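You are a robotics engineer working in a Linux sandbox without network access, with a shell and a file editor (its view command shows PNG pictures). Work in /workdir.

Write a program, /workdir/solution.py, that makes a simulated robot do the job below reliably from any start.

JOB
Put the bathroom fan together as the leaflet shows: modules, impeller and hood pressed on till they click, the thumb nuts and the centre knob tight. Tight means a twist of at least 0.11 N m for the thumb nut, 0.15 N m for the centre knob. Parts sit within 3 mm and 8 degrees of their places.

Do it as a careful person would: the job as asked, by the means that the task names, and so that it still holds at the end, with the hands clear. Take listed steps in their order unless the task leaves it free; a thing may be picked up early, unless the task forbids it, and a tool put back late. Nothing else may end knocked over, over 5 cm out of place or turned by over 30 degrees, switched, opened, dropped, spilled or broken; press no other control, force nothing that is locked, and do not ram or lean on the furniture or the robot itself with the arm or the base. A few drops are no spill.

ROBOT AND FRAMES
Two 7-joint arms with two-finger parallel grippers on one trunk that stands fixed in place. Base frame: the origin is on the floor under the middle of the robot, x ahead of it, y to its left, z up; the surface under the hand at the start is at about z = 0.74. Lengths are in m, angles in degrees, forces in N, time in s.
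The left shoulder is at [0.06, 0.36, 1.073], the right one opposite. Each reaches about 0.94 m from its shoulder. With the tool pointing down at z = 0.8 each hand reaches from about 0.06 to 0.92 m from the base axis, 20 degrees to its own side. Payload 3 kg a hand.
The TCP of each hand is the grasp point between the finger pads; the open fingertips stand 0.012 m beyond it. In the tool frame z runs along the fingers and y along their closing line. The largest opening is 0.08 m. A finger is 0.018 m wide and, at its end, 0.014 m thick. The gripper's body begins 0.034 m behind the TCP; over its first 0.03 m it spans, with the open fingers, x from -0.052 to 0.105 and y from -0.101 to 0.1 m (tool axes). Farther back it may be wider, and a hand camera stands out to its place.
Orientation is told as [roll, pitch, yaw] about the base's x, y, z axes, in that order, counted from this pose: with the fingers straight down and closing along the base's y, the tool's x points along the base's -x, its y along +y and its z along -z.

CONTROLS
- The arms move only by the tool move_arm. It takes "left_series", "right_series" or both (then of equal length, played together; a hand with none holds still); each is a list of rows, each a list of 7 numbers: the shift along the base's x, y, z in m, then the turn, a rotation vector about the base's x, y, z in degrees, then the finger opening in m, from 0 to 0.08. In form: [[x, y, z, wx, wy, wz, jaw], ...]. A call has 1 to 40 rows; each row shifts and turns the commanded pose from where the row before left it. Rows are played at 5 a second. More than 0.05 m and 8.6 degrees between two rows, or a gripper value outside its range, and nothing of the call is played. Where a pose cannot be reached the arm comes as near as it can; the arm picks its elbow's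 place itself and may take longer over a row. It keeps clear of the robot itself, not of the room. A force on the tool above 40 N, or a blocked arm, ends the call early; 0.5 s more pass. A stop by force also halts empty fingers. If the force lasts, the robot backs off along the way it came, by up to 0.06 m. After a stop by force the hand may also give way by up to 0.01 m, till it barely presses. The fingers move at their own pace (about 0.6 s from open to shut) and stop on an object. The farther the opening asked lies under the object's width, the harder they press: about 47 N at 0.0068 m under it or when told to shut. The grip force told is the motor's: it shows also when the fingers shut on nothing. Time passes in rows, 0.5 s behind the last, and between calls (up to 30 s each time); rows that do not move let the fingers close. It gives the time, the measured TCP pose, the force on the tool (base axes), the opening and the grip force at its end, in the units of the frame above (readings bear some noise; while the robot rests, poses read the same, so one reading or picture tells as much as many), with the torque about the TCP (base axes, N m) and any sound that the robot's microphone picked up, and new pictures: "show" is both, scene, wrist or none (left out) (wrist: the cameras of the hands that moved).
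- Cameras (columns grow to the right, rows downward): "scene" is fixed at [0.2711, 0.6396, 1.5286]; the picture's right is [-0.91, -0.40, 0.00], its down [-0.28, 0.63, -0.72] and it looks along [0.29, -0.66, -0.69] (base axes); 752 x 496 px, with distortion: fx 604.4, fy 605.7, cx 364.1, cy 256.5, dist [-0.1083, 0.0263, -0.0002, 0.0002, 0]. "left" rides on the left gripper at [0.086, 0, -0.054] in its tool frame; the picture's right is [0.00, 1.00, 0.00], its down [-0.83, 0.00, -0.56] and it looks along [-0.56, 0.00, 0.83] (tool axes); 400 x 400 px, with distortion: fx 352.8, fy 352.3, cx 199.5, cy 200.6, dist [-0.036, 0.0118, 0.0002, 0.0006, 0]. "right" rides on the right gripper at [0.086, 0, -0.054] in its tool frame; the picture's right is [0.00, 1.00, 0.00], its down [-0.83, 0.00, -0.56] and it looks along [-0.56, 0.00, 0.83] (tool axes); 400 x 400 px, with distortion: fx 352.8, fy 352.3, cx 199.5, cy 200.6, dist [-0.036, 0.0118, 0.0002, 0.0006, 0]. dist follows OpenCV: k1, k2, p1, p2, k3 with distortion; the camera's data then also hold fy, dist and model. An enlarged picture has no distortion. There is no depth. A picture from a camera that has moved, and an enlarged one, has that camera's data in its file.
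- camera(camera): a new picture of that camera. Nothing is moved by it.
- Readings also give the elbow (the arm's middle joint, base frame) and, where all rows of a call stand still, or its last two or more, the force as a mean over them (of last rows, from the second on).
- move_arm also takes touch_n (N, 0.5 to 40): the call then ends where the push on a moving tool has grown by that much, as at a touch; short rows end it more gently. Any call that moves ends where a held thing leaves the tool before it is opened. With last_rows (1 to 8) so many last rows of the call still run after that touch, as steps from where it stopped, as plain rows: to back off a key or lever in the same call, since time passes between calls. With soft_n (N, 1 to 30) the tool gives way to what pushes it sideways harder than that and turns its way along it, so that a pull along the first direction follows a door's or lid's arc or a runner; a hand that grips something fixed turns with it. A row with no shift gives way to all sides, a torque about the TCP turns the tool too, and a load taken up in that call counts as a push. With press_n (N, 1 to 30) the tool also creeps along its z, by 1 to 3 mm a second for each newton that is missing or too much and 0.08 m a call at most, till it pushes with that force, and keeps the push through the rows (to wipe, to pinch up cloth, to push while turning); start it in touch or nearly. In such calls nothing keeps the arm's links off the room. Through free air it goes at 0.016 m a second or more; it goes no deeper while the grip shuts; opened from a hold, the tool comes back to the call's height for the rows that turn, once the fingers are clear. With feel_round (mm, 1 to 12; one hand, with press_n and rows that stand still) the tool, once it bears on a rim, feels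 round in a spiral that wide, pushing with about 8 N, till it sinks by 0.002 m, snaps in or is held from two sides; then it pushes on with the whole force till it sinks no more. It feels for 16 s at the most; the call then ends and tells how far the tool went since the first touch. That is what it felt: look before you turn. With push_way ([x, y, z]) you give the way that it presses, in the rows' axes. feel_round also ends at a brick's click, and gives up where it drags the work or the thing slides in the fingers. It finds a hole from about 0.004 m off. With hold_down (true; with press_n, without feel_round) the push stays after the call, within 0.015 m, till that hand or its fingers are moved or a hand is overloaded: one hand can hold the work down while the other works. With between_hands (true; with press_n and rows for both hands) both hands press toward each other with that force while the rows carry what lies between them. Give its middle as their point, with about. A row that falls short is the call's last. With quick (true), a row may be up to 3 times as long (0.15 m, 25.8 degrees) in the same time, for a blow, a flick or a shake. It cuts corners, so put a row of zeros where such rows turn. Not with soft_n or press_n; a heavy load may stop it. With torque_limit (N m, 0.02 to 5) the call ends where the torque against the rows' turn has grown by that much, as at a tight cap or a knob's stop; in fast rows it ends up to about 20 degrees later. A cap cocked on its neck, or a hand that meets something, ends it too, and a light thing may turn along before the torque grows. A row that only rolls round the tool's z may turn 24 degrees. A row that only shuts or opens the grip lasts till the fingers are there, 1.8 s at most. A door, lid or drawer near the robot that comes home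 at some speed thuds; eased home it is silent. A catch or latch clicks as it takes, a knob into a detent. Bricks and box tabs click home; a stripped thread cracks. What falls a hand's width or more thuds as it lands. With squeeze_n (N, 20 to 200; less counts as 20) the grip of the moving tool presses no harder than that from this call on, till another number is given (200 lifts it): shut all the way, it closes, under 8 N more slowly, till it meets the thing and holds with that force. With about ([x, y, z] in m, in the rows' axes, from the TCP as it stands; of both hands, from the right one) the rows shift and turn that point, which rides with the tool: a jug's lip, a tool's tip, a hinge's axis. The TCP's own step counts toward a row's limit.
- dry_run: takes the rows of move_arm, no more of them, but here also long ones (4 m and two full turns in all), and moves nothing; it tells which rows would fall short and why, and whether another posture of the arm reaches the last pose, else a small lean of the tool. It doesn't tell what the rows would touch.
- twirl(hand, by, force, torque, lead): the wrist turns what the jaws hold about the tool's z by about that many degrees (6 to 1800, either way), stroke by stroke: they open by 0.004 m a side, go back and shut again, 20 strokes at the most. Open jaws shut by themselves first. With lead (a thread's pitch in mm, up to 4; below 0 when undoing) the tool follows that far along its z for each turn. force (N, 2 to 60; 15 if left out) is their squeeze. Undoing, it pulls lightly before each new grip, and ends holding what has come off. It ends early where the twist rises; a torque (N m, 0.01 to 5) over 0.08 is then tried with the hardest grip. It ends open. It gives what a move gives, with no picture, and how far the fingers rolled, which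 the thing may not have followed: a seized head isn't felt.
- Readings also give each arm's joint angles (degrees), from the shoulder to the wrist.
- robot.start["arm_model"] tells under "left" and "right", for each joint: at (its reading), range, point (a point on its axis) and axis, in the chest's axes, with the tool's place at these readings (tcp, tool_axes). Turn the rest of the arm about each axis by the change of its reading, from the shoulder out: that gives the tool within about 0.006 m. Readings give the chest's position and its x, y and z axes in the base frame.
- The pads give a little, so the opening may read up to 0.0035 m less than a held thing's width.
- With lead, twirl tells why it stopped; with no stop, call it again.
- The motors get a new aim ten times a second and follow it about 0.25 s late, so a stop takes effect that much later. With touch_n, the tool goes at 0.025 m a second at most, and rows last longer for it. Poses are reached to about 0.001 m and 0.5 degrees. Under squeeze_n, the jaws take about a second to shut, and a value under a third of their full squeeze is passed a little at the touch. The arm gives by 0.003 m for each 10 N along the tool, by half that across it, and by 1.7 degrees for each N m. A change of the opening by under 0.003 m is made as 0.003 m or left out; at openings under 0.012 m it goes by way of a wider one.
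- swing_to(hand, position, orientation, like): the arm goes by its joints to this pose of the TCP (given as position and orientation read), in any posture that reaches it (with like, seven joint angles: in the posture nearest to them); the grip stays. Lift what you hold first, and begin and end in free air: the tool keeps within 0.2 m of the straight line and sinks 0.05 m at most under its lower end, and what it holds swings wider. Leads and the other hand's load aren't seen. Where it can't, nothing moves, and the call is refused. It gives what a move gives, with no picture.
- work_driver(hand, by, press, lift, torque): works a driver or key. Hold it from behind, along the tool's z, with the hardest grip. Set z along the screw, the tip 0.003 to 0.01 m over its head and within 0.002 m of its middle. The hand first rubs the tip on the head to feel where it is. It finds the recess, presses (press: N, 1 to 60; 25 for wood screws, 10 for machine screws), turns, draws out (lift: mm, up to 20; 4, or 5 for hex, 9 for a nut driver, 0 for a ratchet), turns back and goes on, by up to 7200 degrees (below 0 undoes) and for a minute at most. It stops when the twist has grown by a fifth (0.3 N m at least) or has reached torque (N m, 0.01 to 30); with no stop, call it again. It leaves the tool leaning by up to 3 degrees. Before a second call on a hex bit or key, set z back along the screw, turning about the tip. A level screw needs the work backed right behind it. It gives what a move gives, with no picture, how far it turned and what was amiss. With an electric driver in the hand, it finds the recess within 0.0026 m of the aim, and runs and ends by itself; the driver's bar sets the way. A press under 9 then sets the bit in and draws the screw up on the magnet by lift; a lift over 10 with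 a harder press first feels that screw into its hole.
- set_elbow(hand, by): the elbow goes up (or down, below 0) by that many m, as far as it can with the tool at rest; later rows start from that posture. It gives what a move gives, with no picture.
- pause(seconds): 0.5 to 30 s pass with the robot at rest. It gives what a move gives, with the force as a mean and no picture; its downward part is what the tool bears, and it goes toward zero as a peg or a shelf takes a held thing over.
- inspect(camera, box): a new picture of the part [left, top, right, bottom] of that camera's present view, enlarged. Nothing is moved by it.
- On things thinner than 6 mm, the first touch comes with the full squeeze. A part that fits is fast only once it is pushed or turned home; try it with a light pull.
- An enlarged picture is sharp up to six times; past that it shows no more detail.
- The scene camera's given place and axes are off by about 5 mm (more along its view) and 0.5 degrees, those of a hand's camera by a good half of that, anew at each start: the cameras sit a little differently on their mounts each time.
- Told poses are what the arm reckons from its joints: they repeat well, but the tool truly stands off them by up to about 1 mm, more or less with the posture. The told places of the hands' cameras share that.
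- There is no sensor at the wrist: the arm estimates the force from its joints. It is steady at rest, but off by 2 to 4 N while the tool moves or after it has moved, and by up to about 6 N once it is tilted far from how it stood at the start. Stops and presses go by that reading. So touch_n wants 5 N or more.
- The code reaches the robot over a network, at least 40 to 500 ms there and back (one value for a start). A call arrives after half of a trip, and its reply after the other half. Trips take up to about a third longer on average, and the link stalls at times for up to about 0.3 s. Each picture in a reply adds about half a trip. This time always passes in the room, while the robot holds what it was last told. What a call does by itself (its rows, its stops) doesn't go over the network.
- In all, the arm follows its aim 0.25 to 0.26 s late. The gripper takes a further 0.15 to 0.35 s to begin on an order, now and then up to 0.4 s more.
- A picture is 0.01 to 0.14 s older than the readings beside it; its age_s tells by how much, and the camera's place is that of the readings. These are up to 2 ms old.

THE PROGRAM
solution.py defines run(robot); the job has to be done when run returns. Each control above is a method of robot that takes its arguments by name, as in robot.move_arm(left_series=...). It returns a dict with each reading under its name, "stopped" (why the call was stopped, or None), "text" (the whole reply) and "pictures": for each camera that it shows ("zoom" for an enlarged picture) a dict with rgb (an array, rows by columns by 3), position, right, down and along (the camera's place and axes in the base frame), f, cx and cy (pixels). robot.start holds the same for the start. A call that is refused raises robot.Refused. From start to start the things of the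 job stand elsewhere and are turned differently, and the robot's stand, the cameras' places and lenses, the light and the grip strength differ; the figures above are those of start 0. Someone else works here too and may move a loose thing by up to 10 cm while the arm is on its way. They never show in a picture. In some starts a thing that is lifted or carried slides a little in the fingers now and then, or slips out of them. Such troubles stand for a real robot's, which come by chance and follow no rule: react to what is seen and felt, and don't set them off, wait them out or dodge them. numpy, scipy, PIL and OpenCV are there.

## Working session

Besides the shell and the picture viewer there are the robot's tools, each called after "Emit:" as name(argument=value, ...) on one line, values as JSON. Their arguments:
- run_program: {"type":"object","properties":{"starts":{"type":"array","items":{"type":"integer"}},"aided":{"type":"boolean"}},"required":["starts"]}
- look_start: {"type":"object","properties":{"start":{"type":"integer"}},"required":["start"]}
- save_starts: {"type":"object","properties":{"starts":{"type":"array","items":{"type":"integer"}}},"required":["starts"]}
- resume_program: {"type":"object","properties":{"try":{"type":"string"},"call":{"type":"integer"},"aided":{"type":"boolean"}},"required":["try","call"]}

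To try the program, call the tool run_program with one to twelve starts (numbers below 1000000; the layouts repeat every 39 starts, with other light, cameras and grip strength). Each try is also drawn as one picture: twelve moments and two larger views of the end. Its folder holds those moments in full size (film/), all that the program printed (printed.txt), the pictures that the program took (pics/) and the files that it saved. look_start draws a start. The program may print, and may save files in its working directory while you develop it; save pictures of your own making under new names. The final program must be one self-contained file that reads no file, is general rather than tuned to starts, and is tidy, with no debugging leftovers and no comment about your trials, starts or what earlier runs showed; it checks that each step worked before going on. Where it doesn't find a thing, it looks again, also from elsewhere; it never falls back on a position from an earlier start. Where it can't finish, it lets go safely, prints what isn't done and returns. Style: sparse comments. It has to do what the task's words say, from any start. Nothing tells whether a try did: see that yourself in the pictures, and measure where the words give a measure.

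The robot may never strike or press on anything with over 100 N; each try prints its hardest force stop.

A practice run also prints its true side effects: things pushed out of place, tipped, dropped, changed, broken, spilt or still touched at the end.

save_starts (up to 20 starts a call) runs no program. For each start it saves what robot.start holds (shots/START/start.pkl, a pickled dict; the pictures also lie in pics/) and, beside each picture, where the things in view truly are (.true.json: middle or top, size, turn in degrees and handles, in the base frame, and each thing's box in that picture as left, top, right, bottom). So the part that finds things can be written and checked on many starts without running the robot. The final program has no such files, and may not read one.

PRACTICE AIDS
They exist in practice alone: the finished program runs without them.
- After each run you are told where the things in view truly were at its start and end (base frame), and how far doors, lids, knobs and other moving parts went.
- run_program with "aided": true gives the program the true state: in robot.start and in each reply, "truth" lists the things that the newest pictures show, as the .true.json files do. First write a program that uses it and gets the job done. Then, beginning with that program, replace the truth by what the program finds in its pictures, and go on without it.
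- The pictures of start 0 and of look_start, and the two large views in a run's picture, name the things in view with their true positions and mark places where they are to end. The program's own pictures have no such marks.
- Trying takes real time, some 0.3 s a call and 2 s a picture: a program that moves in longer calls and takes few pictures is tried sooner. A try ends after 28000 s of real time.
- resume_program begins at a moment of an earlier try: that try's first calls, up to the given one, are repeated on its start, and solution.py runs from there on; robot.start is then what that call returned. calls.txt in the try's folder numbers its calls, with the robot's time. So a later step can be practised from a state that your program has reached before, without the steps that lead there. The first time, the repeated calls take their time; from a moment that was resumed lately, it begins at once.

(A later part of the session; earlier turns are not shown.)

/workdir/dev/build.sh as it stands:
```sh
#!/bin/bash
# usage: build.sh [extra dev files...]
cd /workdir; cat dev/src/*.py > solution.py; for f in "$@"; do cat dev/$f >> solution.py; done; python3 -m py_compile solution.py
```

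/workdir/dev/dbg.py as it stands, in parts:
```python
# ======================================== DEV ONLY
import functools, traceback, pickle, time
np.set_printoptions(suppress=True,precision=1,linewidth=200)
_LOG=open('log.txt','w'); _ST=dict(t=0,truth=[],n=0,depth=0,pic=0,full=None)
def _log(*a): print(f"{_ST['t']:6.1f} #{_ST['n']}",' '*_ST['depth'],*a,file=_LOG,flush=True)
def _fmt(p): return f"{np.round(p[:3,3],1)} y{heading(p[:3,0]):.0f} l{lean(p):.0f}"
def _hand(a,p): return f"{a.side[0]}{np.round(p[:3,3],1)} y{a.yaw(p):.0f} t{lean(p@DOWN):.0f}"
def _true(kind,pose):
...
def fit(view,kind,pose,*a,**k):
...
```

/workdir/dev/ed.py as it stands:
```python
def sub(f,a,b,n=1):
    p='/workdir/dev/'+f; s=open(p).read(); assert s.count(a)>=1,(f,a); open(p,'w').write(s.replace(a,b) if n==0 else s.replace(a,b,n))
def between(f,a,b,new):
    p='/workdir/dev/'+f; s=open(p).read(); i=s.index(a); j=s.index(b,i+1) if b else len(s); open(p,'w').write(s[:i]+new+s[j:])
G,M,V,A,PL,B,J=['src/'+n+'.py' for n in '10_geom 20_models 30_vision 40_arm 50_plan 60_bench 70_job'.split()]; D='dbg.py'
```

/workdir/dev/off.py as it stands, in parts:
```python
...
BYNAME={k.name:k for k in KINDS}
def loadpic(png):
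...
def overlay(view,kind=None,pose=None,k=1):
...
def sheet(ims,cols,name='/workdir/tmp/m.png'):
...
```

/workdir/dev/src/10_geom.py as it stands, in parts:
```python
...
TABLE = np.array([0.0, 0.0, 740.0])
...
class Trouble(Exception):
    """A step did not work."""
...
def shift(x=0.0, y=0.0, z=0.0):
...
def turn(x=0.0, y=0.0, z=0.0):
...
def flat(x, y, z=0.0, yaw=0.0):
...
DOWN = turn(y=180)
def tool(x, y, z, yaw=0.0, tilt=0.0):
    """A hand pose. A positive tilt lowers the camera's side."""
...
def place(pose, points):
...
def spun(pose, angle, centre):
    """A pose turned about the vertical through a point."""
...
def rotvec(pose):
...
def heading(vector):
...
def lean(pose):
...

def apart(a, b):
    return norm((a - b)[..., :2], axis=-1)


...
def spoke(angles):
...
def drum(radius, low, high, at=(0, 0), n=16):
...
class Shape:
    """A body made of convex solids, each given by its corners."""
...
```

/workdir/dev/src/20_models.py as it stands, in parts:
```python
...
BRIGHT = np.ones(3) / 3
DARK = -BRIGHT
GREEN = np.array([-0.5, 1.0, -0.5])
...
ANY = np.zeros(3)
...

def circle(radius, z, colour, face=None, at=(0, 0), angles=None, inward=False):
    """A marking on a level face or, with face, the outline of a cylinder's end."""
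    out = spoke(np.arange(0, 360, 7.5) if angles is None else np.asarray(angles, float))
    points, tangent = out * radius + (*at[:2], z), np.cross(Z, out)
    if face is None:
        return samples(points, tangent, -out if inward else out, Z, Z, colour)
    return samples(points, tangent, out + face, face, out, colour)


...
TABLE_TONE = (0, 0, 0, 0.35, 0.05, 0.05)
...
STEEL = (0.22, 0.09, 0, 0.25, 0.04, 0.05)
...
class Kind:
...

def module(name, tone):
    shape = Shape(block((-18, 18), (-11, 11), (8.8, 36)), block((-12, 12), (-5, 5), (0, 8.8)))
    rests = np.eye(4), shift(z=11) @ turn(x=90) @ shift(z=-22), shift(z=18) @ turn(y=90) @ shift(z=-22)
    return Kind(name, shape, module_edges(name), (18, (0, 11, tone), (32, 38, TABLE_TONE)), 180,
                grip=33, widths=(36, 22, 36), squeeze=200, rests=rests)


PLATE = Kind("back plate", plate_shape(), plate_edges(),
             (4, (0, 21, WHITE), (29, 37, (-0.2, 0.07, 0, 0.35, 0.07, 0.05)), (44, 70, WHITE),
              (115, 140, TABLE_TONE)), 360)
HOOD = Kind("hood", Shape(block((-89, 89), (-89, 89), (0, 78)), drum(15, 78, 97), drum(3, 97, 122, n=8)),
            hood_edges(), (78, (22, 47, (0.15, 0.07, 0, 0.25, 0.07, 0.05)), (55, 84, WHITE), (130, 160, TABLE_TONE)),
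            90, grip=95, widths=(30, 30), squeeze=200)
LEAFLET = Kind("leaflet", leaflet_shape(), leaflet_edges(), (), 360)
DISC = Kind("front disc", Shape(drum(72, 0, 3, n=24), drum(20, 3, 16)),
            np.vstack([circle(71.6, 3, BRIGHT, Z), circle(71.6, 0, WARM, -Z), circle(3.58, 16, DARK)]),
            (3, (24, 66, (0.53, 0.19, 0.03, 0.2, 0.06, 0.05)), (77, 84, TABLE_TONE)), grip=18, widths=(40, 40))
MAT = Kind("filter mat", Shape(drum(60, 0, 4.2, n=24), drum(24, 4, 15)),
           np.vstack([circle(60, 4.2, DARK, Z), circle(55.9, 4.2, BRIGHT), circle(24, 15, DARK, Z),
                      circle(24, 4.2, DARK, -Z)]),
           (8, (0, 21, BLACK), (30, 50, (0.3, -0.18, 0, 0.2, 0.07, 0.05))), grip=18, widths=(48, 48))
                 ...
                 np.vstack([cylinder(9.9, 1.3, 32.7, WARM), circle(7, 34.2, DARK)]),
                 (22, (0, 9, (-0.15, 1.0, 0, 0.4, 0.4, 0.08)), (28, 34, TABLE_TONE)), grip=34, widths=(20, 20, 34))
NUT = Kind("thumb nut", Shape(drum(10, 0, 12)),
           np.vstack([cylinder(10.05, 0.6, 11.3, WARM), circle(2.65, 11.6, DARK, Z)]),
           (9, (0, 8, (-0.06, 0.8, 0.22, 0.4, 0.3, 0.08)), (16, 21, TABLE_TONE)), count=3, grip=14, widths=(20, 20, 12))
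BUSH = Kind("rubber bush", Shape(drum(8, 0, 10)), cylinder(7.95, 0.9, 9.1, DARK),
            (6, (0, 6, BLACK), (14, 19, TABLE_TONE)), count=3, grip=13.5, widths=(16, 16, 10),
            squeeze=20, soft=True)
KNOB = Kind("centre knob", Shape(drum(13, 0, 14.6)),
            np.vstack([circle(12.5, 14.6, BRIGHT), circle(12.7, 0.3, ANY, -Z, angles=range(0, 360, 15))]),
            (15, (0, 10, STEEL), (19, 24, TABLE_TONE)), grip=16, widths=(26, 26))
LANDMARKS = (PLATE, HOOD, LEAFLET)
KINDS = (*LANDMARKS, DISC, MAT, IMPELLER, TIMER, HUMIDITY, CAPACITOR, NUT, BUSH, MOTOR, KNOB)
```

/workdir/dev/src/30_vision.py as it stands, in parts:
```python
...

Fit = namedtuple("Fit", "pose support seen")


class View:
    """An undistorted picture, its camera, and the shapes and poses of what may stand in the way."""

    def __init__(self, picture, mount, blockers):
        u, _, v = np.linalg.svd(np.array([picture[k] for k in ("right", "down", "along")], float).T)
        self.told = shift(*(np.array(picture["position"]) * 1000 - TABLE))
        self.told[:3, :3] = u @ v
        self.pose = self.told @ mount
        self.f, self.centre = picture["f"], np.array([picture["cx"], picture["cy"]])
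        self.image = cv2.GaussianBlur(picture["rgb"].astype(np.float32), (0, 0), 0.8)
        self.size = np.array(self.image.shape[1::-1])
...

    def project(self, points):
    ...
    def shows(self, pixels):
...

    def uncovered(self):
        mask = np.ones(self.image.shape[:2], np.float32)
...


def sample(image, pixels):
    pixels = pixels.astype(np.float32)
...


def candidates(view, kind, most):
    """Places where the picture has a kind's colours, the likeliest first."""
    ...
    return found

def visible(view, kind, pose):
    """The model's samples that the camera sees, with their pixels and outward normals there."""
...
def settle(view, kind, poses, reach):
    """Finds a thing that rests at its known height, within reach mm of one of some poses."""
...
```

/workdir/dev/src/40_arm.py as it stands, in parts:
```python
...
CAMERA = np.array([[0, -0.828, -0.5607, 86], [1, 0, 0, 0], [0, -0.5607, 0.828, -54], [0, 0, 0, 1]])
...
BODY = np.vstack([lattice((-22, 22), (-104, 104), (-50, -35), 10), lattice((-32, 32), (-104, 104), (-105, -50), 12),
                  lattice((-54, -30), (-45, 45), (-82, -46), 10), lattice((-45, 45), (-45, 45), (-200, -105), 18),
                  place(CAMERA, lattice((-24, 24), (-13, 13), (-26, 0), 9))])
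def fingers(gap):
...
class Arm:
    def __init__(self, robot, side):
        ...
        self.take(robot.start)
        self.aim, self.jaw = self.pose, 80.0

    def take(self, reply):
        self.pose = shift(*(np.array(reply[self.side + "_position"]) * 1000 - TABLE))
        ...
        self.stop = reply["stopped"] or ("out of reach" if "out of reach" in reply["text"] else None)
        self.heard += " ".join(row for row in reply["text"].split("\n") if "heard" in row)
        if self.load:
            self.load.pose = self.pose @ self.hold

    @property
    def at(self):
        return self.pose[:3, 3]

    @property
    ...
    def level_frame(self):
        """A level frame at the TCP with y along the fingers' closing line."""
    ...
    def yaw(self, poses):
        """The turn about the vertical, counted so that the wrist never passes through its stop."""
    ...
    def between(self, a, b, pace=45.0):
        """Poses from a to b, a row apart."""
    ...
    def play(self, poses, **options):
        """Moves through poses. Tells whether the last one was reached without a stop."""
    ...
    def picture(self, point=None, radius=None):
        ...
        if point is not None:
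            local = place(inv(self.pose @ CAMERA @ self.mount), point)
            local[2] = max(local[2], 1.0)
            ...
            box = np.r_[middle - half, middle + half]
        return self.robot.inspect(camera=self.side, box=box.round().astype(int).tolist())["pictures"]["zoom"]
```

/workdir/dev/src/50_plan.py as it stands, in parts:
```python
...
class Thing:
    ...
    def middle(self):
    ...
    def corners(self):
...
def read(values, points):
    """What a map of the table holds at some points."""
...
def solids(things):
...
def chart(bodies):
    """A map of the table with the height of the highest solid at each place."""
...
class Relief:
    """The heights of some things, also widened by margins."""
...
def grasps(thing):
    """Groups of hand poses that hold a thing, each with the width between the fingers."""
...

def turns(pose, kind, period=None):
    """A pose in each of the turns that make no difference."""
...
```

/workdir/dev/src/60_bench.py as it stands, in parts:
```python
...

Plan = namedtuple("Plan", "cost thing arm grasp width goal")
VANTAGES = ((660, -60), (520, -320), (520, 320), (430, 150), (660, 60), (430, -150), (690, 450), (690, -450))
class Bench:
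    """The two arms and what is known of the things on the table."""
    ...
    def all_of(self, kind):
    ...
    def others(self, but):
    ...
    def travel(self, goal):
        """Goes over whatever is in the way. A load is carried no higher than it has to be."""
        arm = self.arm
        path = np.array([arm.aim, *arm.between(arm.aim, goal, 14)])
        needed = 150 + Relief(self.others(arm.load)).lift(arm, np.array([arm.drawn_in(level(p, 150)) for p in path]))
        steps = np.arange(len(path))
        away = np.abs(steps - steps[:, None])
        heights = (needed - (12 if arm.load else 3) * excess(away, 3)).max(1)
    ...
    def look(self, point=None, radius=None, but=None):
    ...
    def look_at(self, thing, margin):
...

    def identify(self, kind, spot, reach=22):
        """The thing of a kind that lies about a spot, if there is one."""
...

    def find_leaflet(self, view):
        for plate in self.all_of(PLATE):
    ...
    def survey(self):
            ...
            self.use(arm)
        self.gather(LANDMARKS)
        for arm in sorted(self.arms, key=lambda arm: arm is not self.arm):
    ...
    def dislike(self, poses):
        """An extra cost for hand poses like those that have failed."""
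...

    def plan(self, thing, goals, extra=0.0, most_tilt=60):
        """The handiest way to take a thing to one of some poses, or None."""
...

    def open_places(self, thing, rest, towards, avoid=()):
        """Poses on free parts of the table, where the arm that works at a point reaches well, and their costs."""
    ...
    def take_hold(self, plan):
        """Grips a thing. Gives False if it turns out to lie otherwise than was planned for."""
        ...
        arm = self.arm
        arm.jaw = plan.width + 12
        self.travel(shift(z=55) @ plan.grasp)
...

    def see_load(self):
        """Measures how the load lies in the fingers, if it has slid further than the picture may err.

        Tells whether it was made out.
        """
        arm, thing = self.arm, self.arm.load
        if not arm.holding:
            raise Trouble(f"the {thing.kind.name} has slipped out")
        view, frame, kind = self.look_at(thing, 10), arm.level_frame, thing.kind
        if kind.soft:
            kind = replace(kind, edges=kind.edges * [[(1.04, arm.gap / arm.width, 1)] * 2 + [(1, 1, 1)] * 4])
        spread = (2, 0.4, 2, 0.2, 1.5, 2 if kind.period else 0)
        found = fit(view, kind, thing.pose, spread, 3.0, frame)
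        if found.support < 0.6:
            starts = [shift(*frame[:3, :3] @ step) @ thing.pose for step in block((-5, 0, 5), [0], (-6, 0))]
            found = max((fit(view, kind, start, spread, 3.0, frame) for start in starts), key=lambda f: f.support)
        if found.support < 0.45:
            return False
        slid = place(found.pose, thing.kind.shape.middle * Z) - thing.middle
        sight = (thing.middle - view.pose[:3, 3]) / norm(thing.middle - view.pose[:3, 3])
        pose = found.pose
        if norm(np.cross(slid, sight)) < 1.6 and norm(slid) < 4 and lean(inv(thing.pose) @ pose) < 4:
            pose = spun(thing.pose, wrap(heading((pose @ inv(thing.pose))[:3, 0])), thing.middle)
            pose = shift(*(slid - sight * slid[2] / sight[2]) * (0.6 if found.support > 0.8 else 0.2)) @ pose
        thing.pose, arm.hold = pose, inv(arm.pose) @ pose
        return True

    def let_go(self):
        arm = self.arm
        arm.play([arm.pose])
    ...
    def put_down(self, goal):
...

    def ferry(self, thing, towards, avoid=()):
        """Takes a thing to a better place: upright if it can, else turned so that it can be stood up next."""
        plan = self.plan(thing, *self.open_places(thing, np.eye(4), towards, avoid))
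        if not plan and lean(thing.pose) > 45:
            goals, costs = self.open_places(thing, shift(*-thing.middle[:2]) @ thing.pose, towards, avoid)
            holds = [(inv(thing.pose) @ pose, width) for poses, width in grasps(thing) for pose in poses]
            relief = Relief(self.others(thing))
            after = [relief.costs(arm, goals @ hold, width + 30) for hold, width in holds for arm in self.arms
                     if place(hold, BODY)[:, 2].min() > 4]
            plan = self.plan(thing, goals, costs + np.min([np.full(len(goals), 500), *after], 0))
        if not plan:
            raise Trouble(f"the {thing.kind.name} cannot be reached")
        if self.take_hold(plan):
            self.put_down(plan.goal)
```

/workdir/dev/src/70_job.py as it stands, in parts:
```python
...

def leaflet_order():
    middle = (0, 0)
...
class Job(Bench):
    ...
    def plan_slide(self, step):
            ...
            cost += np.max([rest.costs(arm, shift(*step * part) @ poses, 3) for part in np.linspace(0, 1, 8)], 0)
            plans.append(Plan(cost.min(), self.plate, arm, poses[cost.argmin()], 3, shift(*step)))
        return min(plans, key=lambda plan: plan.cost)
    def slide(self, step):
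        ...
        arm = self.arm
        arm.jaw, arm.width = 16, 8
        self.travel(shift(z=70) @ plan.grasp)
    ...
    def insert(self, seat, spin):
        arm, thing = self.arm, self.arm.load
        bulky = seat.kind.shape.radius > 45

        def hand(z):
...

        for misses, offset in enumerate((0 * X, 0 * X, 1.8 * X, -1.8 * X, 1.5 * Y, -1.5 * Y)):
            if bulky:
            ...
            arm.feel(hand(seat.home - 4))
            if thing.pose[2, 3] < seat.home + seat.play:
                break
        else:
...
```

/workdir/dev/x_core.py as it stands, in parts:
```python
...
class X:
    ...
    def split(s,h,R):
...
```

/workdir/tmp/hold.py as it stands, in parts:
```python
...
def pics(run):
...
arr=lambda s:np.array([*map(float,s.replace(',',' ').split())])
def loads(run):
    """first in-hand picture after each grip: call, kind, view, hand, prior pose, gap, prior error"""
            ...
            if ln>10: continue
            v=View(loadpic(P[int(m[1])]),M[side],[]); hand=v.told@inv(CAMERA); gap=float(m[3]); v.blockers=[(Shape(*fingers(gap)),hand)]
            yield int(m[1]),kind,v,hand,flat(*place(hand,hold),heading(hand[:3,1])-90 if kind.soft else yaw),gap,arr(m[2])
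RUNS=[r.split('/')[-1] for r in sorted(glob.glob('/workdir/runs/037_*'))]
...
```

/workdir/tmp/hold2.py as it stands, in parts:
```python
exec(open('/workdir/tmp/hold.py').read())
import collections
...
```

```bash
cd /workdir; cat > dev/t21.py <<'E'

def run(robot):
    np.set_printoptions(suppress=True,precision=2,linewidth=200)
    for side in ('left','right'):
      a=Arm(robot,side)
      for k in range(6):
        g=tool(520+20*k,a.sign*(250-10*k),330-12*(k%2),10*k-30,0); a.play(a.between(a.aim,g))
        out=[(a.pose-g)[:3,3]]
        for j in range(2):
            r=robot.inspect(camera=side,box=[100,100,200,200]); h=View(r['pictures']['zoom'],np.eye(4),[]).told@inv(CAMERA); out.append((h-g)[:3,3])
            if k==0 and j==0: print(list(r.keys()))
        a.take(robot.pause(seconds=0.5)); out.append((a.pose-g)[:3,3])
        r=robot.inspect(camera=side,box=[100,100,200,200]); h=View(r['pictures']['zoom'],np.eye(4),[]).told@inv(CAMERA); out.append((h-g)[:3,3])
        print(*out)
E
dev/build.sh t21.py
```

```text
(no output)
```

Emit:
run_program(starts=[10], aided=true)

```text
start 10: the program ran to its end; ended at 42 s after 60 calls; force stops 0; side effects: none; picture: runs/039_start10/film.png
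truly, at the start (base frame, m): fan back plate middle [0.725, -0.086, 0.758], turned 99.0 degrees; rubber bush middle [0.536, 0.237, 0.745], turned -31.0 degrees; rubber bush middle [0.814, 0.101, 0.745], turned 102.0 degrees; rubber bush middle [0.597, 0.217, 0.745], turned 154.0 degrees; fan motor middle [0.734, 0.096, 0.769], turned -94.0 degrees; capacitor middle [0.536, -0.01, 0.757], turned 15.0 degrees; filter mat middle [0.853, -0.535, 0.748], turned 122.0 degrees; front disc middle [0.586, -0.398, 0.748], turned 0.0 degrees; thumb nut middle [0.83, 0.17, 0.746], turned 49.0 degrees; thumb nut middle [0.874, 0.033, 0.746], turned 51.0 degrees; thumb nut middle [0.587, 0.173, 0.746], turned -40.0 degrees; impeller middle [0.831, 0.288, 0.753], turned 160.0 degrees; timer module middle [0.645, 0.23, 0.751], turned 92.0 degrees; humidity module middle [0.63, 0.351, 0.751], turned 25.0 degrees; fan hood middle [0.789, -0.305, 0.801], turned -92.0 degrees; centre knob middle [0.662, -0.591, 0.749], turned 68.0 degrees
truly, at the end (base frame, m): fan back plate middle [0.725, -0.086, 0.758], turned 99.0 degrees; rubber bush middle [0.536, 0.237, 0.745], turned -31.0 degrees; rubber bush middle [0.814, 0.101, 0.745], turned 102.0 degrees; rubber bush middle [0.597, 0.217, 0.745], turned 154.0 degrees; fan motor middle [0.734, 0.096, 0.769], turned -94.0 degrees; capacitor middle [0.536, -0.01, 0.757], turned 15.0 degrees; filter mat middle [0.853, -0.535, 0.748], turned 122.0 degrees; front disc middle [0.586, -0.398, 0.748], turned 0.0 degrees; thumb nut middle [0.83, 0.17, 0.746], turned 49.0 degrees; thumb nut middle [0.874, 0.033, 0.746], turned 51.0 degrees; thumb nut middle [0.587, 0.173, 0.746], turned -40.0 degrees; impeller middle [0.831, 0.288, 0.753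], turned 160.0 degrees; timer module middle [0.645, 0.23, 0.751], turned 92.0 degrees; humidity module middle [0.63, 0.351, 0.751], turned 25.0 degrees; fan hood middle [0.789, -0.305, 0.801], turned -92.0 degrees; centre knob middle [0.662, -0.591, 0.749], turned 68.0 degrees
['stopped', 'text', '3.97 times; it has an f, cx and cy of its own', 'truth', 'pictures']
[ 0.1 -1.   0. ] [-0.07 -1.88  0.95] [-0.06 -1.89  0.97] [ 0.2 -0.9  0.1] [-0.06 -1.89  1.07]
[-0.5 -0.2  0.4] [-0.62 -1.    1.35] [-0.63 -1.1   1.34] [-0.6 -0.2  0.4] [-0.63 -1.1   1.34]
[-0.6 -0.3 -0.5] [ 0.05 -0.48  1.59] [-0.06 -0.41  1.38] [0.2 0.4 0.6] [-0.15 -0.45  1.5 ]
[-0.2  0.1  0.4] [-0.74 -1.1   1.79] [-0.44 -0.95  1.49] [-0.2  0.1  0.4] [-0.45 -0.87  1.48]
[-0.6  0.8  1.3] [-0.73 -0.26  1.31] [-0.68 -0.22  1.36] [-0.5  0.7  1. ] [-0.58 -0.23  1.36]
[0.4 0.2 0.1] [-0.11 -0.8   1.09] [-0.09 -0.81  1.1 ] [0.1 0.2 0.2] [-0.2  -0.72  1.09]
['stopped', 'text', '3.97 times; it has an f, cx and cy of its own', 'truth', 'pictures']
[0.  0.5 0.4] [-0.09 -0.77 -0.91] [-0.21 -0.76 -0.78] [-0.1  0.2  0.3] [-0.18 -0.85 -0.85]
[0.1 0.  0.9] [-0.58 -0.61 -0.47] [-0.6  -0.75 -0.47] [0.  0.1 0.5] [-0.61 -0.76 -0.48]
[ 0.4 -0.1  0. ] [ 0.02 -1.19 -1.24] [-0.06 -1.35 -1.09] [ 0.3 -0.2 -0.1] [-0.06 -1.36 -1.07]
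[-0.1  0.5  0.2] [-0.02 -0.65 -1.02] [-0.02 -0.71 -1.11] [ 0.2  0.4 -0.1] [-0.12 -0.62 -1.01]
[-0.1  0.5  0.2] [-0.03 -0.52 -1.35] [-0.   -0.56 -1.32] [ 0.2  0.4 -0.2] [-0.08 -0.58 -1.3 ]
[-0.5  0.5  0.2] [-0.45 -0.64 -1.09] [-0.6  -0.8  -0.95] [-0.5  0.4  0.1] [-0.61 -0.81 -0.96]
```

```bash
cd /workdir; ls shots | tr '\n' ' '; python3 - <<'E'
s=open('/workdir/tmp/hold.py').read()
s=s.replace("hand=v.told@inv(CAMERA)","hand=v.told@inv(seat(run,side))")
s=s.replace("def loads(run)","""import functools
@functools.lru_cache(None)
def seat(run,side):
    st=pickle.load(open(f'/workdir/shots/{run.split("start")[1]}/start.pkl','rb'))
    a=Arm(type('R',(),{'start':st}),side); return inv(a.pose)@View(st['pictures'][side],np.eye(4),[]).told
def loads(run)""")
open('/workdir/tmp/hold.py','w').write(s)
E
python3 tmp/hold2.py; python3 - <<'E'
exec(open('/workdir/tmp/hold.py').read())
for r in RUNS[:4]:
    for s in ('left','right'): d=inv(CAMERA)@seat(r,s); print(d[:3,3],rotvec(d))
E
```

```text
0 1 10 11 12 13 14 15 16 17 18 19 2 20 21 22 23 24 25 26 27 28 29 3 30 31 32 33 34 35 36 37 38 4 5 6 7 8 9 rubber bush      40 ang 54.0 prior sd [0.55 0.69 0.74] locked [0.22 0.08] [0.48 0.56] sup 0.85 0.38 free [0.19 0.03 0.56] [0.48 0.58 1.38]
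motor            15 ang 49.0 prior sd [0.43 0.53 0.43] locked [ 0.64 -0.13] [0.75 0.7 ] sup 0.41 0.2 free [ 0.52 -0.15  0.65] [0.7  0.66 1.  ]
thumb nut        38 ang 56.0 prior sd [0.67 0.79 0.58] locked [ 0.31 -0.04] [0.68 0.79] sup 0.69 0.34 free [ 0.25 -0.06  1.34] [0.67 0.78 0.97]
       [ 59.2   -1.73  -0.6    1.53  -0.51  -0.04   0.     0.45  -0.72  -0.06   2.27   1.    13.   164.  ]
       [ 17.14  -2.25  -0.2    0.17   0.78   0.53  -0.     0.67   0.83   0.55  -1.02   0.61   2.   313.  ]
humidity module  22 ang 45.0 prior sd [1.07 0.63 0.79] locked [ 0.42 -0.12] [1.04 0.81] sup 0.47 0.33 free [ 0.33 -0.13  1.8 ] [1.   0.87 1.02]
       [ 48.05  -1.46  -1.4   -2.12  -1.74   0.02   0.     0.61  -1.87  -0.    -1.     0.68  11.   378.  ]
       [ -5.4   -1.93  -0.1   -0.79  -0.47  -0.28   0.     0.46  -0.7   -0.12   1.56   0.58  13.   360.  ]
       [ -5.06  -2.44  -0.6   -0.82   0.54   0.26   0.     0.53   0.41   0.27   0.9    0.8    2.   397.  ]
       [ 48.18  -1.94  -0.2    0.82  -0.88   0.66   0.     0.44  -0.99   0.82   1.02   0.56   8.   363.  ]
       [ 46.59  -1.62  -0.4    0.4    0.19  -0.01   0.     0.33   0.37   0.05   2.94   0.73   9.   351.  ]
timer module     22 ang 22.0 prior sd [0.58 0.67 0.71] locked [ 0.07 -0.12] [0.59 0.82] sup 0.49 0.3 free [-0.04 -0.24  1.74] [0.64 0.89 0.92]
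capacitor        11 ang 54.0 prior sd [0.35 0.68 0.46] locked [-0.17  0.12] [0.48 0.56] sup 0.7 0.49 free [-0.19  0.1   0.77] [0.48 0.54 0.62]
impeller         13 ang 58.0 prior sd [0.43 0.71 0.6 ] locked [-0.32  0.1 ] [0.46 0.81] sup 0.77 0.57 free [-0.31  0.11  0.38] [0.46 0.81 0.71]
hood             11 ang 44.0 prior sd [0.63 0.86 0.5 ] locked [ 0.18 -0.58] [0.72 0.98] sup 0.84 0.5 free [ 0.22 -0.53  0.05] [0.7  1.   0.78]
       [ 26.97  -1.07   1.5    0.99  -1.64  -0.4    0.     0.5   -1.43  -0.35   1.86   0.9   11.   511.  ]
filter mat       11 ang 56.0 prior sd [0.67 0.7  0.7 ] locked [ 0.43 -0.38] [0.56 0.66] sup 0.56 0.33 free [ 0.48 -0.44 -0.22] [0.6  0.85 0.8 ]
front disc       11 ang 52.0 prior sd [0.78 0.92 0.61] locked [ 0.33 -0.16] [0.67 1.06] sup 0.84 0.77 free [ 0.31 -0.16  0.24] [0.69 1.05 0.62]
       [ 52.96  -1.98   0.9   -1.37  -1.41   0.03  -0.     0.81  -1.32   0.07  -1.23   0.97  11.   548.  ]
centre knob      12 ang 56.0 prior sd [0.76 0.75 0.47] locked [ 0.37 -0.53] [0.67 0.93] sup 0.5 0.35 free [ 0.28 -0.57  1.26] [0.7  0.92 0.55]
       [ 57.32  -2.45   0.3   -0.62  -1.44  -0.6   -0.     0.57  -1.44  -0.62  -0.18   0.57   3.   521.  ]
[ 0.7   0.42 -0.8 ] [0. 0. 0.]
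[ 1.   -0.67  0.82] [-0.05 -0.02  0.05]
[-0.7   0.34 -1.04] [-0.07 -0.12 -0.06]
[-0.95 -0.81  1.02] [-0.1  -0.06 -0.05]
[-0.1  -0.21 -1.11] [-0.1  -0.04  0.05]
[-0.2  -0.67 -0.09] [-0.04 -0.04  0.03]
[-0.2  -0.13 -1.05] [-0.23 -0.04 -0.09]
[-0.31 -1.39  0.27] [-0.23 -0.07 -0.04]
```

```bash
cd /workdir; cp -r dev/src dev/old/src_037; python3 - <<'E'
exec(open('/workdir/dev/ed.py').read())
# camera pose
sub(V,'''class View:
''','''def camera_pose(picture):
    u, _, v = np.linalg.svd(np.array([picture[k] for k in ("right", "down", "along")], float).T)
    pose = shift(*(np.array(picture["position"]) * 1000 - TABLE))
    pose[:3, :3] = u @ v
    return pose


class View:
''')
between(V,'        u, _, v = np.linalg.svd(np.array([picture[k] for k in ("right", "down", "along")], float).T)\n        self.told','        self.pose = self.told @ mount','        self.told = camera_pose(picture)\n')
sub(A,'''        self.aim, self.jaw = self.pose, 80.0
''','''        self.aim, self.jaw = self.pose, 80.0
        self.camera = inv(self.pose) @ camera_pose(self.lens)
''')
sub(A,'''        self.heard += " ".join(row for row in reply["text"].split("\\n") if "heard" in row)
        if self.load:
            self.load.pose = self.pose @ self.hold
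''','''        self.heard += " ".join(row for row in reply["text"].split("\\n") if "heard" in row)
        self.carry()

    def carry(self):
        if self.load:
            self.load.pose = self.pose @ self.hold
''')
sub(A,"self.pose @ CAMERA @ self.mount","self.pose @ self.camera @ self.mount")
sub(A,'''        return self.robot.inspect(camera=self.side, box=box.round().astype(int).tolist())["pictures"]["zoom"]
''','''        picture = self.robot.inspect(camera=self.side, box=box.round().astype(int).tolist())["pictures"]["zoom"]
        self.pose = camera_pose(picture) @ inv(self.camera)
        self.carry()
        return picture
''')
sub(B,'''        arm = self.arm
        blockers = [(thing.kind.shape, thing.pose) for thing in self.others(but)]
        return View(arm.picture(point, radius), arm.mount, [*blockers, (Shape(*fingers(arm.gap)), arm.pose)])
''','''        arm = self.arm
        picture = arm.picture(point, radius)
        blockers = [(thing.kind.shape, thing.pose) for thing in self.others(but)]
        return View(picture, arm.mount, [*blockers, (Shape(*fingers(arm.gap)), arm.pose)])
''')
between(B,'    def see_load(self):','    def let_go(self):','''    def see_load(self):
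        """Measures how the load lies in the fingers. Tells whether it was made out."""
        arm, thing, kind = self.arm, self.arm.load, self.arm.load.kind
        if not arm.holding:
            raise Trouble(f"the {kind.name} has slipped out")
        view = self.look_at(thing, 10)
        if kind.soft:
            kind = replace(kind, edges=kind.edges * [[(1.04, arm.gap / arm.width, 1)] * 2 + [(1, 1, 1)] * 4])
        spread = (2, 0.7, 2, 0.2, 1.5, 2 if kind.period else 0)
        fits = [fit(view, kind, shift(z=-sunk) @ thing.pose, spread, 3.0, arm.level_frame) for sunk in (0, 3, 6)]
        found = max(fits, key=lambda found: found.support + 0.1 * (found is fits[0]))
        if found.support < 0.45:
            return False
        change = found.pose @ inv(thing.pose)
        if found.support > 0.8 and lean(change) > 4:
            thing.pose = found.pose
        else:
            # The picture shows well only what lies across the line of sight. What slides, slides down.
            axes, seen = arm.level_frame[:3, :3], place(thing.pose, visible(view, kind, found.pose)[0][:, 0]).mean(0)
            slid, across = (place(change, seen) - seen) @ axes, np.cross((seen - view.pose[:3, 3]) @ axes, Y)
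            across /= norm(across)
            off, trust = slid @ across, min(1, 2.5 * (found.support - 0.4))
            doubt = np.array((0.5, 0, 8) if off < -1.2 else (4, 0, 0.5) if off > 1.5 else (0.4, 0, 0.16))
            step = off * doubt * across / (doubt @ across ** 2 + 0.16 / trust) + 0.8 * trust * slid[1] * Y
            thing.pose = shift(*axes @ step) @ spun(thing.pose, trust * heading(change[:3, 0]), thing.middle)
        arm.hold = inv(arm.pose) @ thing.pose
        return True

''')
sub(J,'''        bulky = seat.kind.shape.radius > 45
''','''        bulky, gripped = seat.kind.shape.radius > 45, arm.hold
''')
sub(J,"enumerate((0 * X, 0 * X, 1.8 * X, -1.8 * X, 1.5 * Y, -1.5 * Y))","enumerate(SEARCH)")
sub(J,"            if thing.pose[2, 3] < seat.home + seat.play:\n                break","            if thing.pose[2, 3] < seat.home + seat.play and (arm.pose @ gripped)[2, 3] < seat.entry - 1.5:\n                break")
sub(J,'''def leaflet_order():''','''SEARCH = np.vstack([0 * X, 0 * X, 1.3 * spoke([0, 180, 60, 240, 120, 300]), 2.3 * spoke([30, 210, 150, 330])])


def leaflet_order():''')
E
grep -n "lean(" dev/src/*.py | cut -c1-170
```

```text
dev/src/10_geom.py:81:def lean(pose):
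dev/src/30_vision.py:179:    return fit(view, kind, pose, (5, 5, 0.05, 0, 0, 3 if kind.period or lean(pose) > 45 else 0), 2 + reach / 40)
dev/src/50_plan.py:74:        cost = (lean(poses @ DOWN) / 7) ** 2 + excess(stretch, 670) / 2 + swing / 60 + excess(across, 60) / 10
dev/src/50_plan.py:103:    upright = lean(pose) < 45
dev/src/60_bench.py:87:        angles = range(-6, 7, 3) if thing.kind.period or lean(thing.pose) > 45 else [0]
dev/src/60_bench.py:100:            period = kind.period if lean(rest) < 45 else 360
dev/src/60_bench.py:186:                if lean(ends[0] @ DOWN) > most_tilt:
dev/src/60_bench.py:237:        if kind.soft and lean(thing.pose) < 45:
dev/src/60_bench.py:256:        if found.support > 0.8 and lean(change) > 4:
dev/src/60_bench.py:282:        if lean(inv(hand) @ arm.pose) > 8:
dev/src/60_bench.py:293:        if not plan and lean(thing.pose) > 45:
```

```bash
cd /workdir; python3 - <<'E'
exec(open('/workdir/dev/ed.py').read())
sub(G,'''def apart(a, b):''','''def lying(pose):
    return 45 < lean(pose) < 135


def apart(a, b):''')
sub(V,"kind.period or lean(pose) > 45","kind.period or lying(pose)")
sub(B,"thing.kind.period or lean(thing.pose) > 45","thing.kind.period or lying(thing.pose)")
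sub(B,"period = kind.period if lean(rest) < 45 else 360","period = 360 if lying(rest) else kind.period")
sub(M,'''def module(name, tone):''','''def drum_rests(radius, height, two_faced=False):
    """Upright, on its side and, where that makes a difference, upside down."""
    side, over = shift(z=radius) @ turn(x=90) @ shift(z=-height / 2), shift(z=height) @ turn(x=180)
    return (np.eye(4), side, over)[:3 if two_faced else 2]


def module(name, tone):''')
sub(M,"grip=34, widths=(20, 20, 34))","grip=34, widths=(20, 20, 34),\n                 rests=drum_rests(10, 34, True))")
sub(M,"count=3, grip=14, widths=(20, 20, 12))","count=3, grip=14, widths=(20, 20, 12),\n           rests=drum_rests(10, 12))")
sub(M,"squeeze=20, soft=True)","squeeze=20, soft=True, rests=drum_rests(8, 10))")
E
grep -n "floor\|def scan" dev/src/*.py; ls runs/037_start13/film runs/037_start0/film; grep -n "bush" runs/037_start0/log.txt | sed -n '/scan/,$p' | head -5; grep -nE "scan|identify" runs/037_start0/log.txt | awk -F'#' '{split($2,a," "); if (a[1]>149 && a[1]<160) print}' | cut -c1-150
```

```text
dev/src/60_bench.py:109:    def scan(self, kinds):
runs/037_start0/film:
00_0s.png
01_22s.png
02_68s.png
03_93s.png
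04_139s.png
05_177s.png
06_246s.png
07_306s.png
08_423s.png
09_528s.png
10_687s.png
11_746s.png

runs/037_start13/film:
00_0s.png
01_42s.png
02_83s.png
03_130s.png
04_184s.png
05_271s.png
06_472s.png
07_829s.png
08_1188s.png
09_1470s.png
10_1719s.png
11_1931s.png
130: 246.3 #152    scan r[ 601.9 -208.4  261. ] y60 t0
131: 246.3 #154     identify rubber bush 0.35/26 [750.4  30.7   0. ] y0 l0 err[ 98.4 114.7  -4. ] tilt0
132: 246.3 #155     identify rubber bush 0.03/35 [688.3  43.5   0. ] y0 l0 err[ 36.3 127.5  -4. ] tilt0
133: 246.3 #156     identify rubber bush 0.11/18 [632.4  72.2   0. ] y0 l0 err[-19.6 156.2  -4. ] tilt0
134: 246.3 #157     identify rubber bush 0.21/33 [617.4  -6.1  -0. ] y0 l0 err[-34.6  77.9  -4. ] tilt0
135: 252.4 #158    scan r[660.  -60.3 430. ] y0 t14
```

```bash
cd /workdir; cat > tmp/p.py <<'E'
exec(open('/workdir/tmp/hold.py').read())
a=pics('037_start0'); b=pics('037_start13')
ka=[k for k in a if 149<k<175]; kb=[k for k in b if 558<=k<600]
full=lambda P,ks:[P[k] for k in ks if json.load(open(P[k][:-4]+'.json'))['f']<360]
fs=full(a,ka)[:3]+full(b,kb)[:3]; print(fs)
sheet([cv2.resize(cv2.imread(f),None,fx=1.25,fy=1.25) for f in fs],3)
E
python3 tmp/p.py
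```

```text
['/workdir/runs/037_start0/pics/183_zoom.png', '/workdir/runs/037_start0/pics/189_zoom.png', '/workdir/runs/037_start0/pics/195_zoom.png', '/workdir/runs/037_start13/pics/608_zoom.png', '/workdir/runs/037_start13/pics/612_zoom.png', '/workdir/runs/037_start13/pics/616_zoom.png']
```

View /workdir/tmp/m.png

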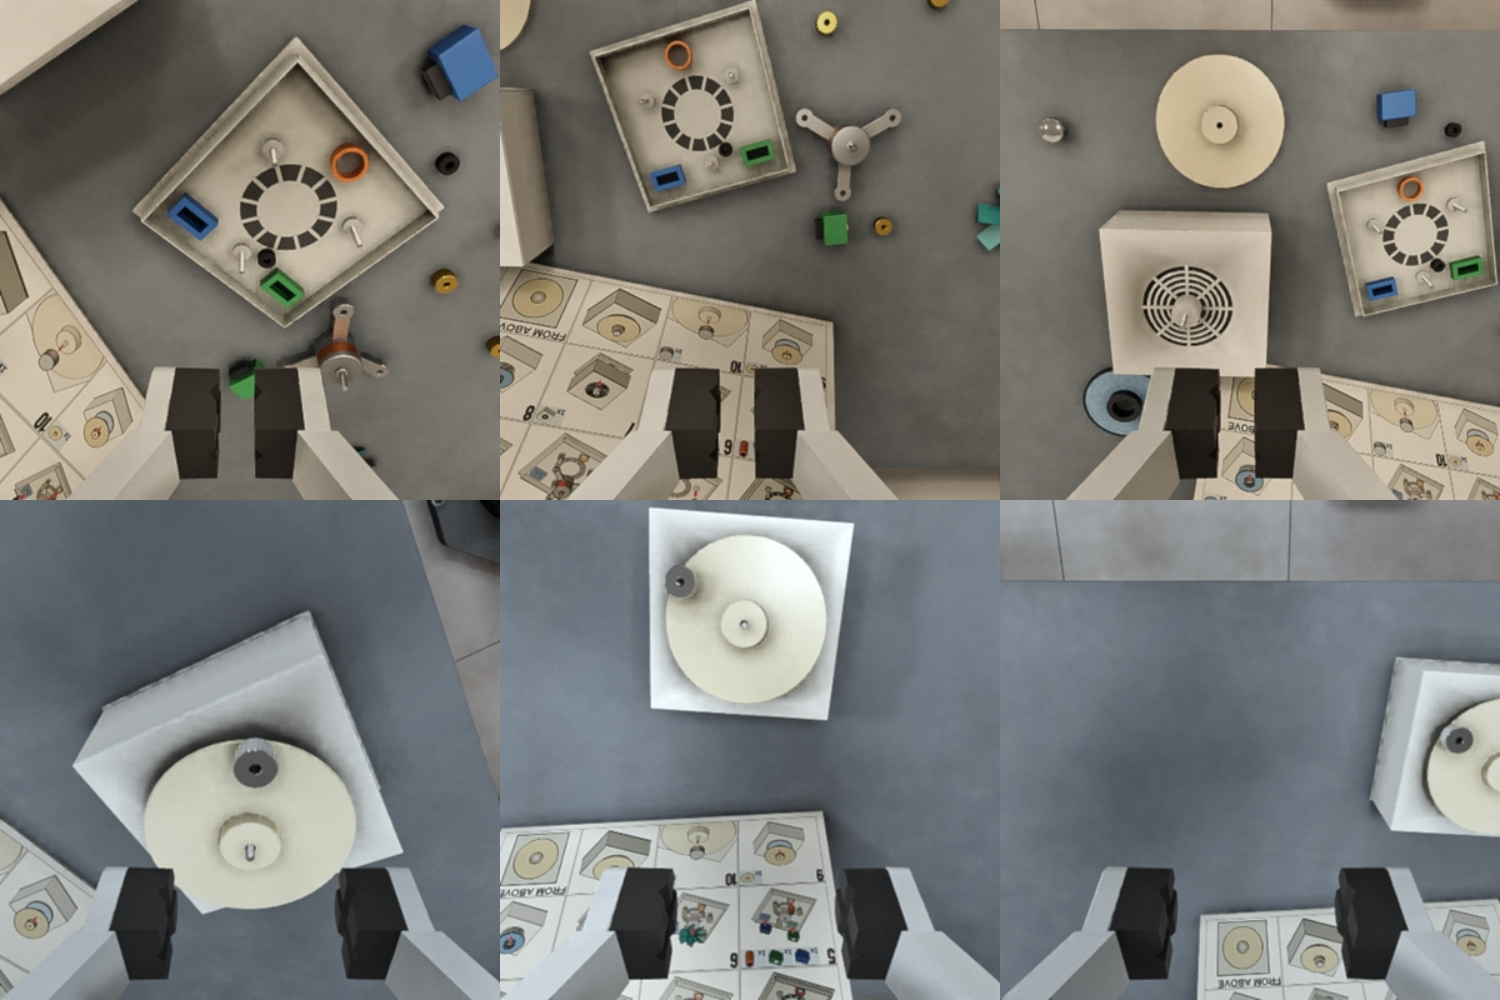

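```bash
cd /workdir; python3 - <<'E'
exec(open('/workdir/dev/ed.py').read())
sub(V,'''Fit = namedtuple("Fit", "pose support seen")
''','''Fit = namedtuple("Fit", "pose support seen")
GRID = np.stack(np.meshgrid(np.arange(260, 1160, 2), np.arange(-800, 800, 2), [0]), -1)[:, :, 0]
''')
between(V,'    def uncovered(self):','def sample(image','''    def uncovered(self, floor=0.0):
        """Marks the pixels that show nothing known above some height."""
        mask = np.ones(self.image.shape[:2], np.float32)
        for shape, pose in self.blockers:
            for solid in (place(pose, solid) for solid in shape.solids):
                if solid[:, 2].max() > floor + 1:
                    solid[:, 2] = np.maximum(solid[:, 2], floor)
                    pixels = np.clip(self.project(solid), -9000, 9000)
                    cv2.fillConvexPoly(mask, cv2.convexHull(pixels.round().astype(np.int32)), 0)
        return cv2.erode(mask, np.ones((3, 3)))


''')
between(V,'def candidates(view','def visible(view','''def ring_mean(values, inner, outer):
    """The mean of values on the grid over a ring about each place."""
    steps = np.arange(-(outer // 2), outer // 2 + 1) * 2
    distance = np.hypot(*np.meshgrid(steps, steps))
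    ring = ((distance >= inner) & (distance <= outer)).astype(np.float32)
    return cv2.filter2D(values, -1, ring / ring.sum())


def peaks(score, least, spacing, most):
    found = []
    while len(found) < most and score.max() > least:
        found.append(GRID.reshape(-1, 3)[score.argmax()])
        score = score * (apart(GRID, found[-1]) >= spacing)
    return found


def candidates(view, kind):
    """Places on the table where the picture has a kind's colours, the likeliest first."""
    free = view.uncovered()
    tones = np.log(view.image + 12) @ np.array([BRIGHT, (1, 0, -1), GREEN], np.float32).T
    half = len(free) // 2
    far = tones[half:][free[half:] > 0]
    if not len(far):
        return []
    low, high = np.percentile(far[:, 0], (10, 45))
    tones -= np.median(far[(far[:, 0] >= low) & (far[:, 0] <= high)], 0)
    z, *rings = kind.patches
    pixels = view.project(GRID + z * Z)
    shown, score = sample(free, pixels) * view.shows(pixels), 1.0
    for inner, outer, tone in rings:
        like = np.exp(-0.5 * np.sum(((tones - tone[:3]) / tone[3:]) ** 2, 2)).astype(np.float32)
        seen, alike = (ring_mean(part, inner, outer) for part in (shown, shown * sample(like, pixels)))
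        score = score * np.maximum(alike, 0) / np.maximum(seen, 0.4 if tone is TABLE_TONE else 0.85)
    return peaks(score ** (1 / len(rings)), 0.3, kind.shape.radius + 4, kind.count + 1)


def oddities(view, kind, floor, exposed):
    """Places on a level surface where the picture has edges that nothing known accounts for."""
    slope = np.hypot(*np.gradient(np.log(view.image + 12), axis=(0, 1))).max(2)
    busy = np.clip(slope - 0.03, 0, 0.2) * cv2.erode(view.uncovered(floor), np.ones((3, 3)))
    pixels = view.project(GRID + (floor + kind.shape.middle[2]) * Z)
    score = ring_mean(sample(busy, pixels) * view.shows(pixels), 0, kind.shape.radius) * exposed
    return [spot + floor * Z for spot in peaks(score, 0.006, kind.shape.radius + 14, 8)]


''')
between(B,'    def identify(self','    def find_leaflet','''    def identify(self, kind, spot, least, reach=22):
        """The thing of a kind that lies about a spot, if there is one."""
        view = self.look(spot + kind.shape.middle * Z, kind.shape.radius + reach)
        fits = []
        for rest in kind.rests:
            period = 360 if lying(rest) else kind.period
            for sector in np.array_split(np.arange(0, period or 1, 7.5), 4 if period == 360 else 1):
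                fits.append(settle(view, kind, [flat(*spot, a) @ rest for a in sector], reach))
        best = max(fits, key=lambda found: found.support * found.seen / (found.seen + 10))
        return Thing(kind, best.pose) if best.support > least and best.seen > 0.08 * len(kind.edges) else None

    def missing(self, kinds):
        return [kind for kind in kinds if len(self.all_of(kind)) < kind.count]

    def leads(self, view, kind):
        """Where a kind may lie, and how well it has to match there. What has been dropped may lie on anything."""
        yield from ((spot, 0.5) for spot in candidates(view, kind))
        if self.inland is not None:
            heights = read(chart(solids(self.things)), GRID)
            tops = [solids([thing])[0][:, 2].max() for thing in self.things if thing.kind in (PLATE, HOOD, MAT, DISC)]
            for floor in (0, *tops):
                yield from ((spot, 0.6) for spot in oddities(view, kind, floor, np.abs(heights - floor) < 0.5))

    def scan(self, kinds):
        view = self.look()
        for kind in self.missing(kinds):
            if kind is LEAFLET:
                self.find_leaflet(view)
                continue
            for spot, least in self.leads(view, kind):
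                thing = self.identify(kind, spot, least)
                if thing and read(chart(solids(self.things)), thing.middle[None])[0] < spot[2] + 1:
                    self.things.append(thing)
                    view.blockers.append((kind.shape, thing.pose))
                if not self.missing([kind]):
                    break

''')
sub(M,'''def circle(radius, z, colour, face=None, at=(0, 0), angles=None, inward=False):
    """A marking on a level face or, with face, the outline of a cylinder's end."""''','''def circle(radius, z, colour, face=None, at=(0, 0), angles=None, inward=False, facing=Z):
    """A marking on a level face or, with face, the outline of a cylinder's end."""''')
sub(M,"-out if inward else out, Z, Z, colour)","-out if inward else out, facing, facing, colour)")
between(M,'KNOB = Kind(','LANDMARKS','''KNOB = Kind("centre knob", Shape(drum(13, 0, 14.6)),
            np.vstack([circle(12.5, 14.6, BRIGHT), circle(12.7, 0.3, ANY, -Z, angles=range(0, 360, 15)),
                       circle(12.6, 0, ANY, facing=-Z), circle(2.7, 0, DARK, facing=-Z, angles=range(0, 360, 15))]),
            (15, (0, 10, STEEL), (19, 24, TABLE_TONE)), grip=16, widths=(26, 26, 17), rests=drum_rests(13, 17.5, True))
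''')
sub(PL,'''def turns(pose, kind''','''def raised(thing, angle):
    """A thing's pose on the table at the origin, turned towards upright by some angle."""
    axis = np.cross(thing.pose[:3, 2], Z) if lying(thing.pose) else thing.pose[:3, 0]
    tipped = Thing(thing.kind, turn(*angle * axis / norm(axis)) @ thing.pose)
    return shift(*-tipped.middle[:2], -tipped.corners[:, 2].min()) @ tipped.pose


def turns(pose, kind''')
between(B,'    def ferry(self',None,'''    def ferry(self, thing, towards, avoid=()):
        """Takes a thing to a better place, upright or as near to that as one grip allows."""
        kind, plan = thing.kind, None
        rests = [np.eye(4)]
        if lean(thing.pose) > 135:
            rests = [raised(thing, 90), raised(thing, 72)]
        elif lying(thing.pose) and kind.widths[2] < kind.widths[0]:
            # A squat part falls flat by itself from half way.
            rests += [raised(thing, 60), raised(thing, 45)]
        for cramped, rest in itertools.product((False, True), rests):
            plan = plan or self.plan(thing, *self.open_places(thing, rest, towards, avoid), cramped=cramped)
        if not plan and lean(thing.pose) > 45:
            goals, costs = self.open_places(thing, raised(thing, 0), towards, avoid)
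            holds = [(inv(thing.pose) @ pose, width) for poses, width in grasps(thing) for pose in poses]
            relief = Relief(self.others(thing))
            after = [relief.costs(arm, goals @ hold, width + 30) for hold, width in holds for arm in self.arms
                     if place(hold, BODY)[:, 2].min() > 4]
            plan = self.plan(thing, goals, costs + np.min([np.full(len(goals), 500), *after], 0), cramped=True)
        if not plan:
            raise Trouble(f"the {kind.name} cannot be reached")
        if self.take_hold(plan):
            self.put_down(plan.goal)
''')
between(B,'    def plan(self','    def open_places','''    def plan(self, thing, goals, extra=0.0, most_tilt=60, cramped=False):
        """The handiest way to take a thing to one of some poses, or None. Where cramped, a poorer grip will do."""
        before, after, best = Relief(self.things), Relief(self.others(thing)), None
        for arm, (poses, width) in itertools.product(self.arms, grasps(thing)):
            opening = width + (8 if cramped else 12)
            if cramped:
                poses = np.vstack([shift(z=z) @ poses @ shift(x) for x in (0, -5, 5) for z in (0, 3)])
            picks = before.costs(arm, poses, opening) + self.dislike(poses) + 3 * (arm is not self.arm)
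            for k in np.argsort(picks):
                if picks[k] >= (best.cost if best else np.inf):
                    break
                ends = goals @ inv(thing.pose) @ poses[k]
                if lean(ends[0] @ DOWN) > most_tilt:
                    continue
                cost = picks[k] + after.costs(arm, ends, width + 8) + self.dislike(ends) + extra
                cost += np.abs(arm.yaw(ends) - arm.yaw(poses[k])) / 90
                if cost.min() < (best.cost if best else np.inf):
                    best = Plan(cost.min(), thing, arm, poses[k], width, opening, goals[cost.argmin()])
        return best

''')
sub(B,'"cost thing arm grasp width goal"','"cost thing arm grasp width opening goal"')
sub(B,"arm.jaw = plan.width + 12","arm.jaw = plan.opening")
sub(J,"poses[cost.argmin()], 3, shift(*step)))","poses[cost.argmin()], 8, 16, shift(*step)))")
sub(J,"arm.jaw, arm.width = 16, 8","arm.jaw, arm.width = plan.opening, plan.width")
E
cat > tmp/odd.py <<'E'
exec(open('/workdir/tmp/hold.py').read())
ims=[]
for run,state,pngs,kind,side in (('037_start0',305,(183,189,195),BUSH,1),('037_start13',663,(608,612,616),KNOB,1)):
    st=pickle.load(open(f'/workdir/runs/{run}/state_{state}.pkl','rb')); b=Bench.__new__(Bench); b.things=[Thing(BYNAME[n],p,m) for n,p,m in st['things']]; b.inland=1
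    for n in pngs:
        v=View(loadpic(f'/workdir/runs/{run}/pics/{n}_zoom.png'),st['arms'][side][0],[(t.kind.shape,t.pose) for t in b.things]); v.blockers.append((Shape(*fingers(28 if kind is BUSH else 60)),v.told@inv(CAMERA)))
        t=time.time(); L=list(b.leads(v,kind)); print(run,n,len(L),round(time.time()-t,2))
        im=overlay(v,k=1.25).copy()
        for i,(s,l) in enumerate(L): cv2.putText(im,str(i),tuple((v.project(s+Z*6)*1.25-(4,-4)).astype(int)),0,.5,(0,0,255) if l>.55 else (255,0,0),2)
        ims.append(im)
sheet(ims,3)
E
python3 tmp/odd.py
```

```text
037_start0 183 31 0.68
037_start0 189 35 0.7
037_start0 195 44 0.77
037_start13 608 31 0.73
037_start13 612 26 0.63
037_start13 616 25 0.67
```

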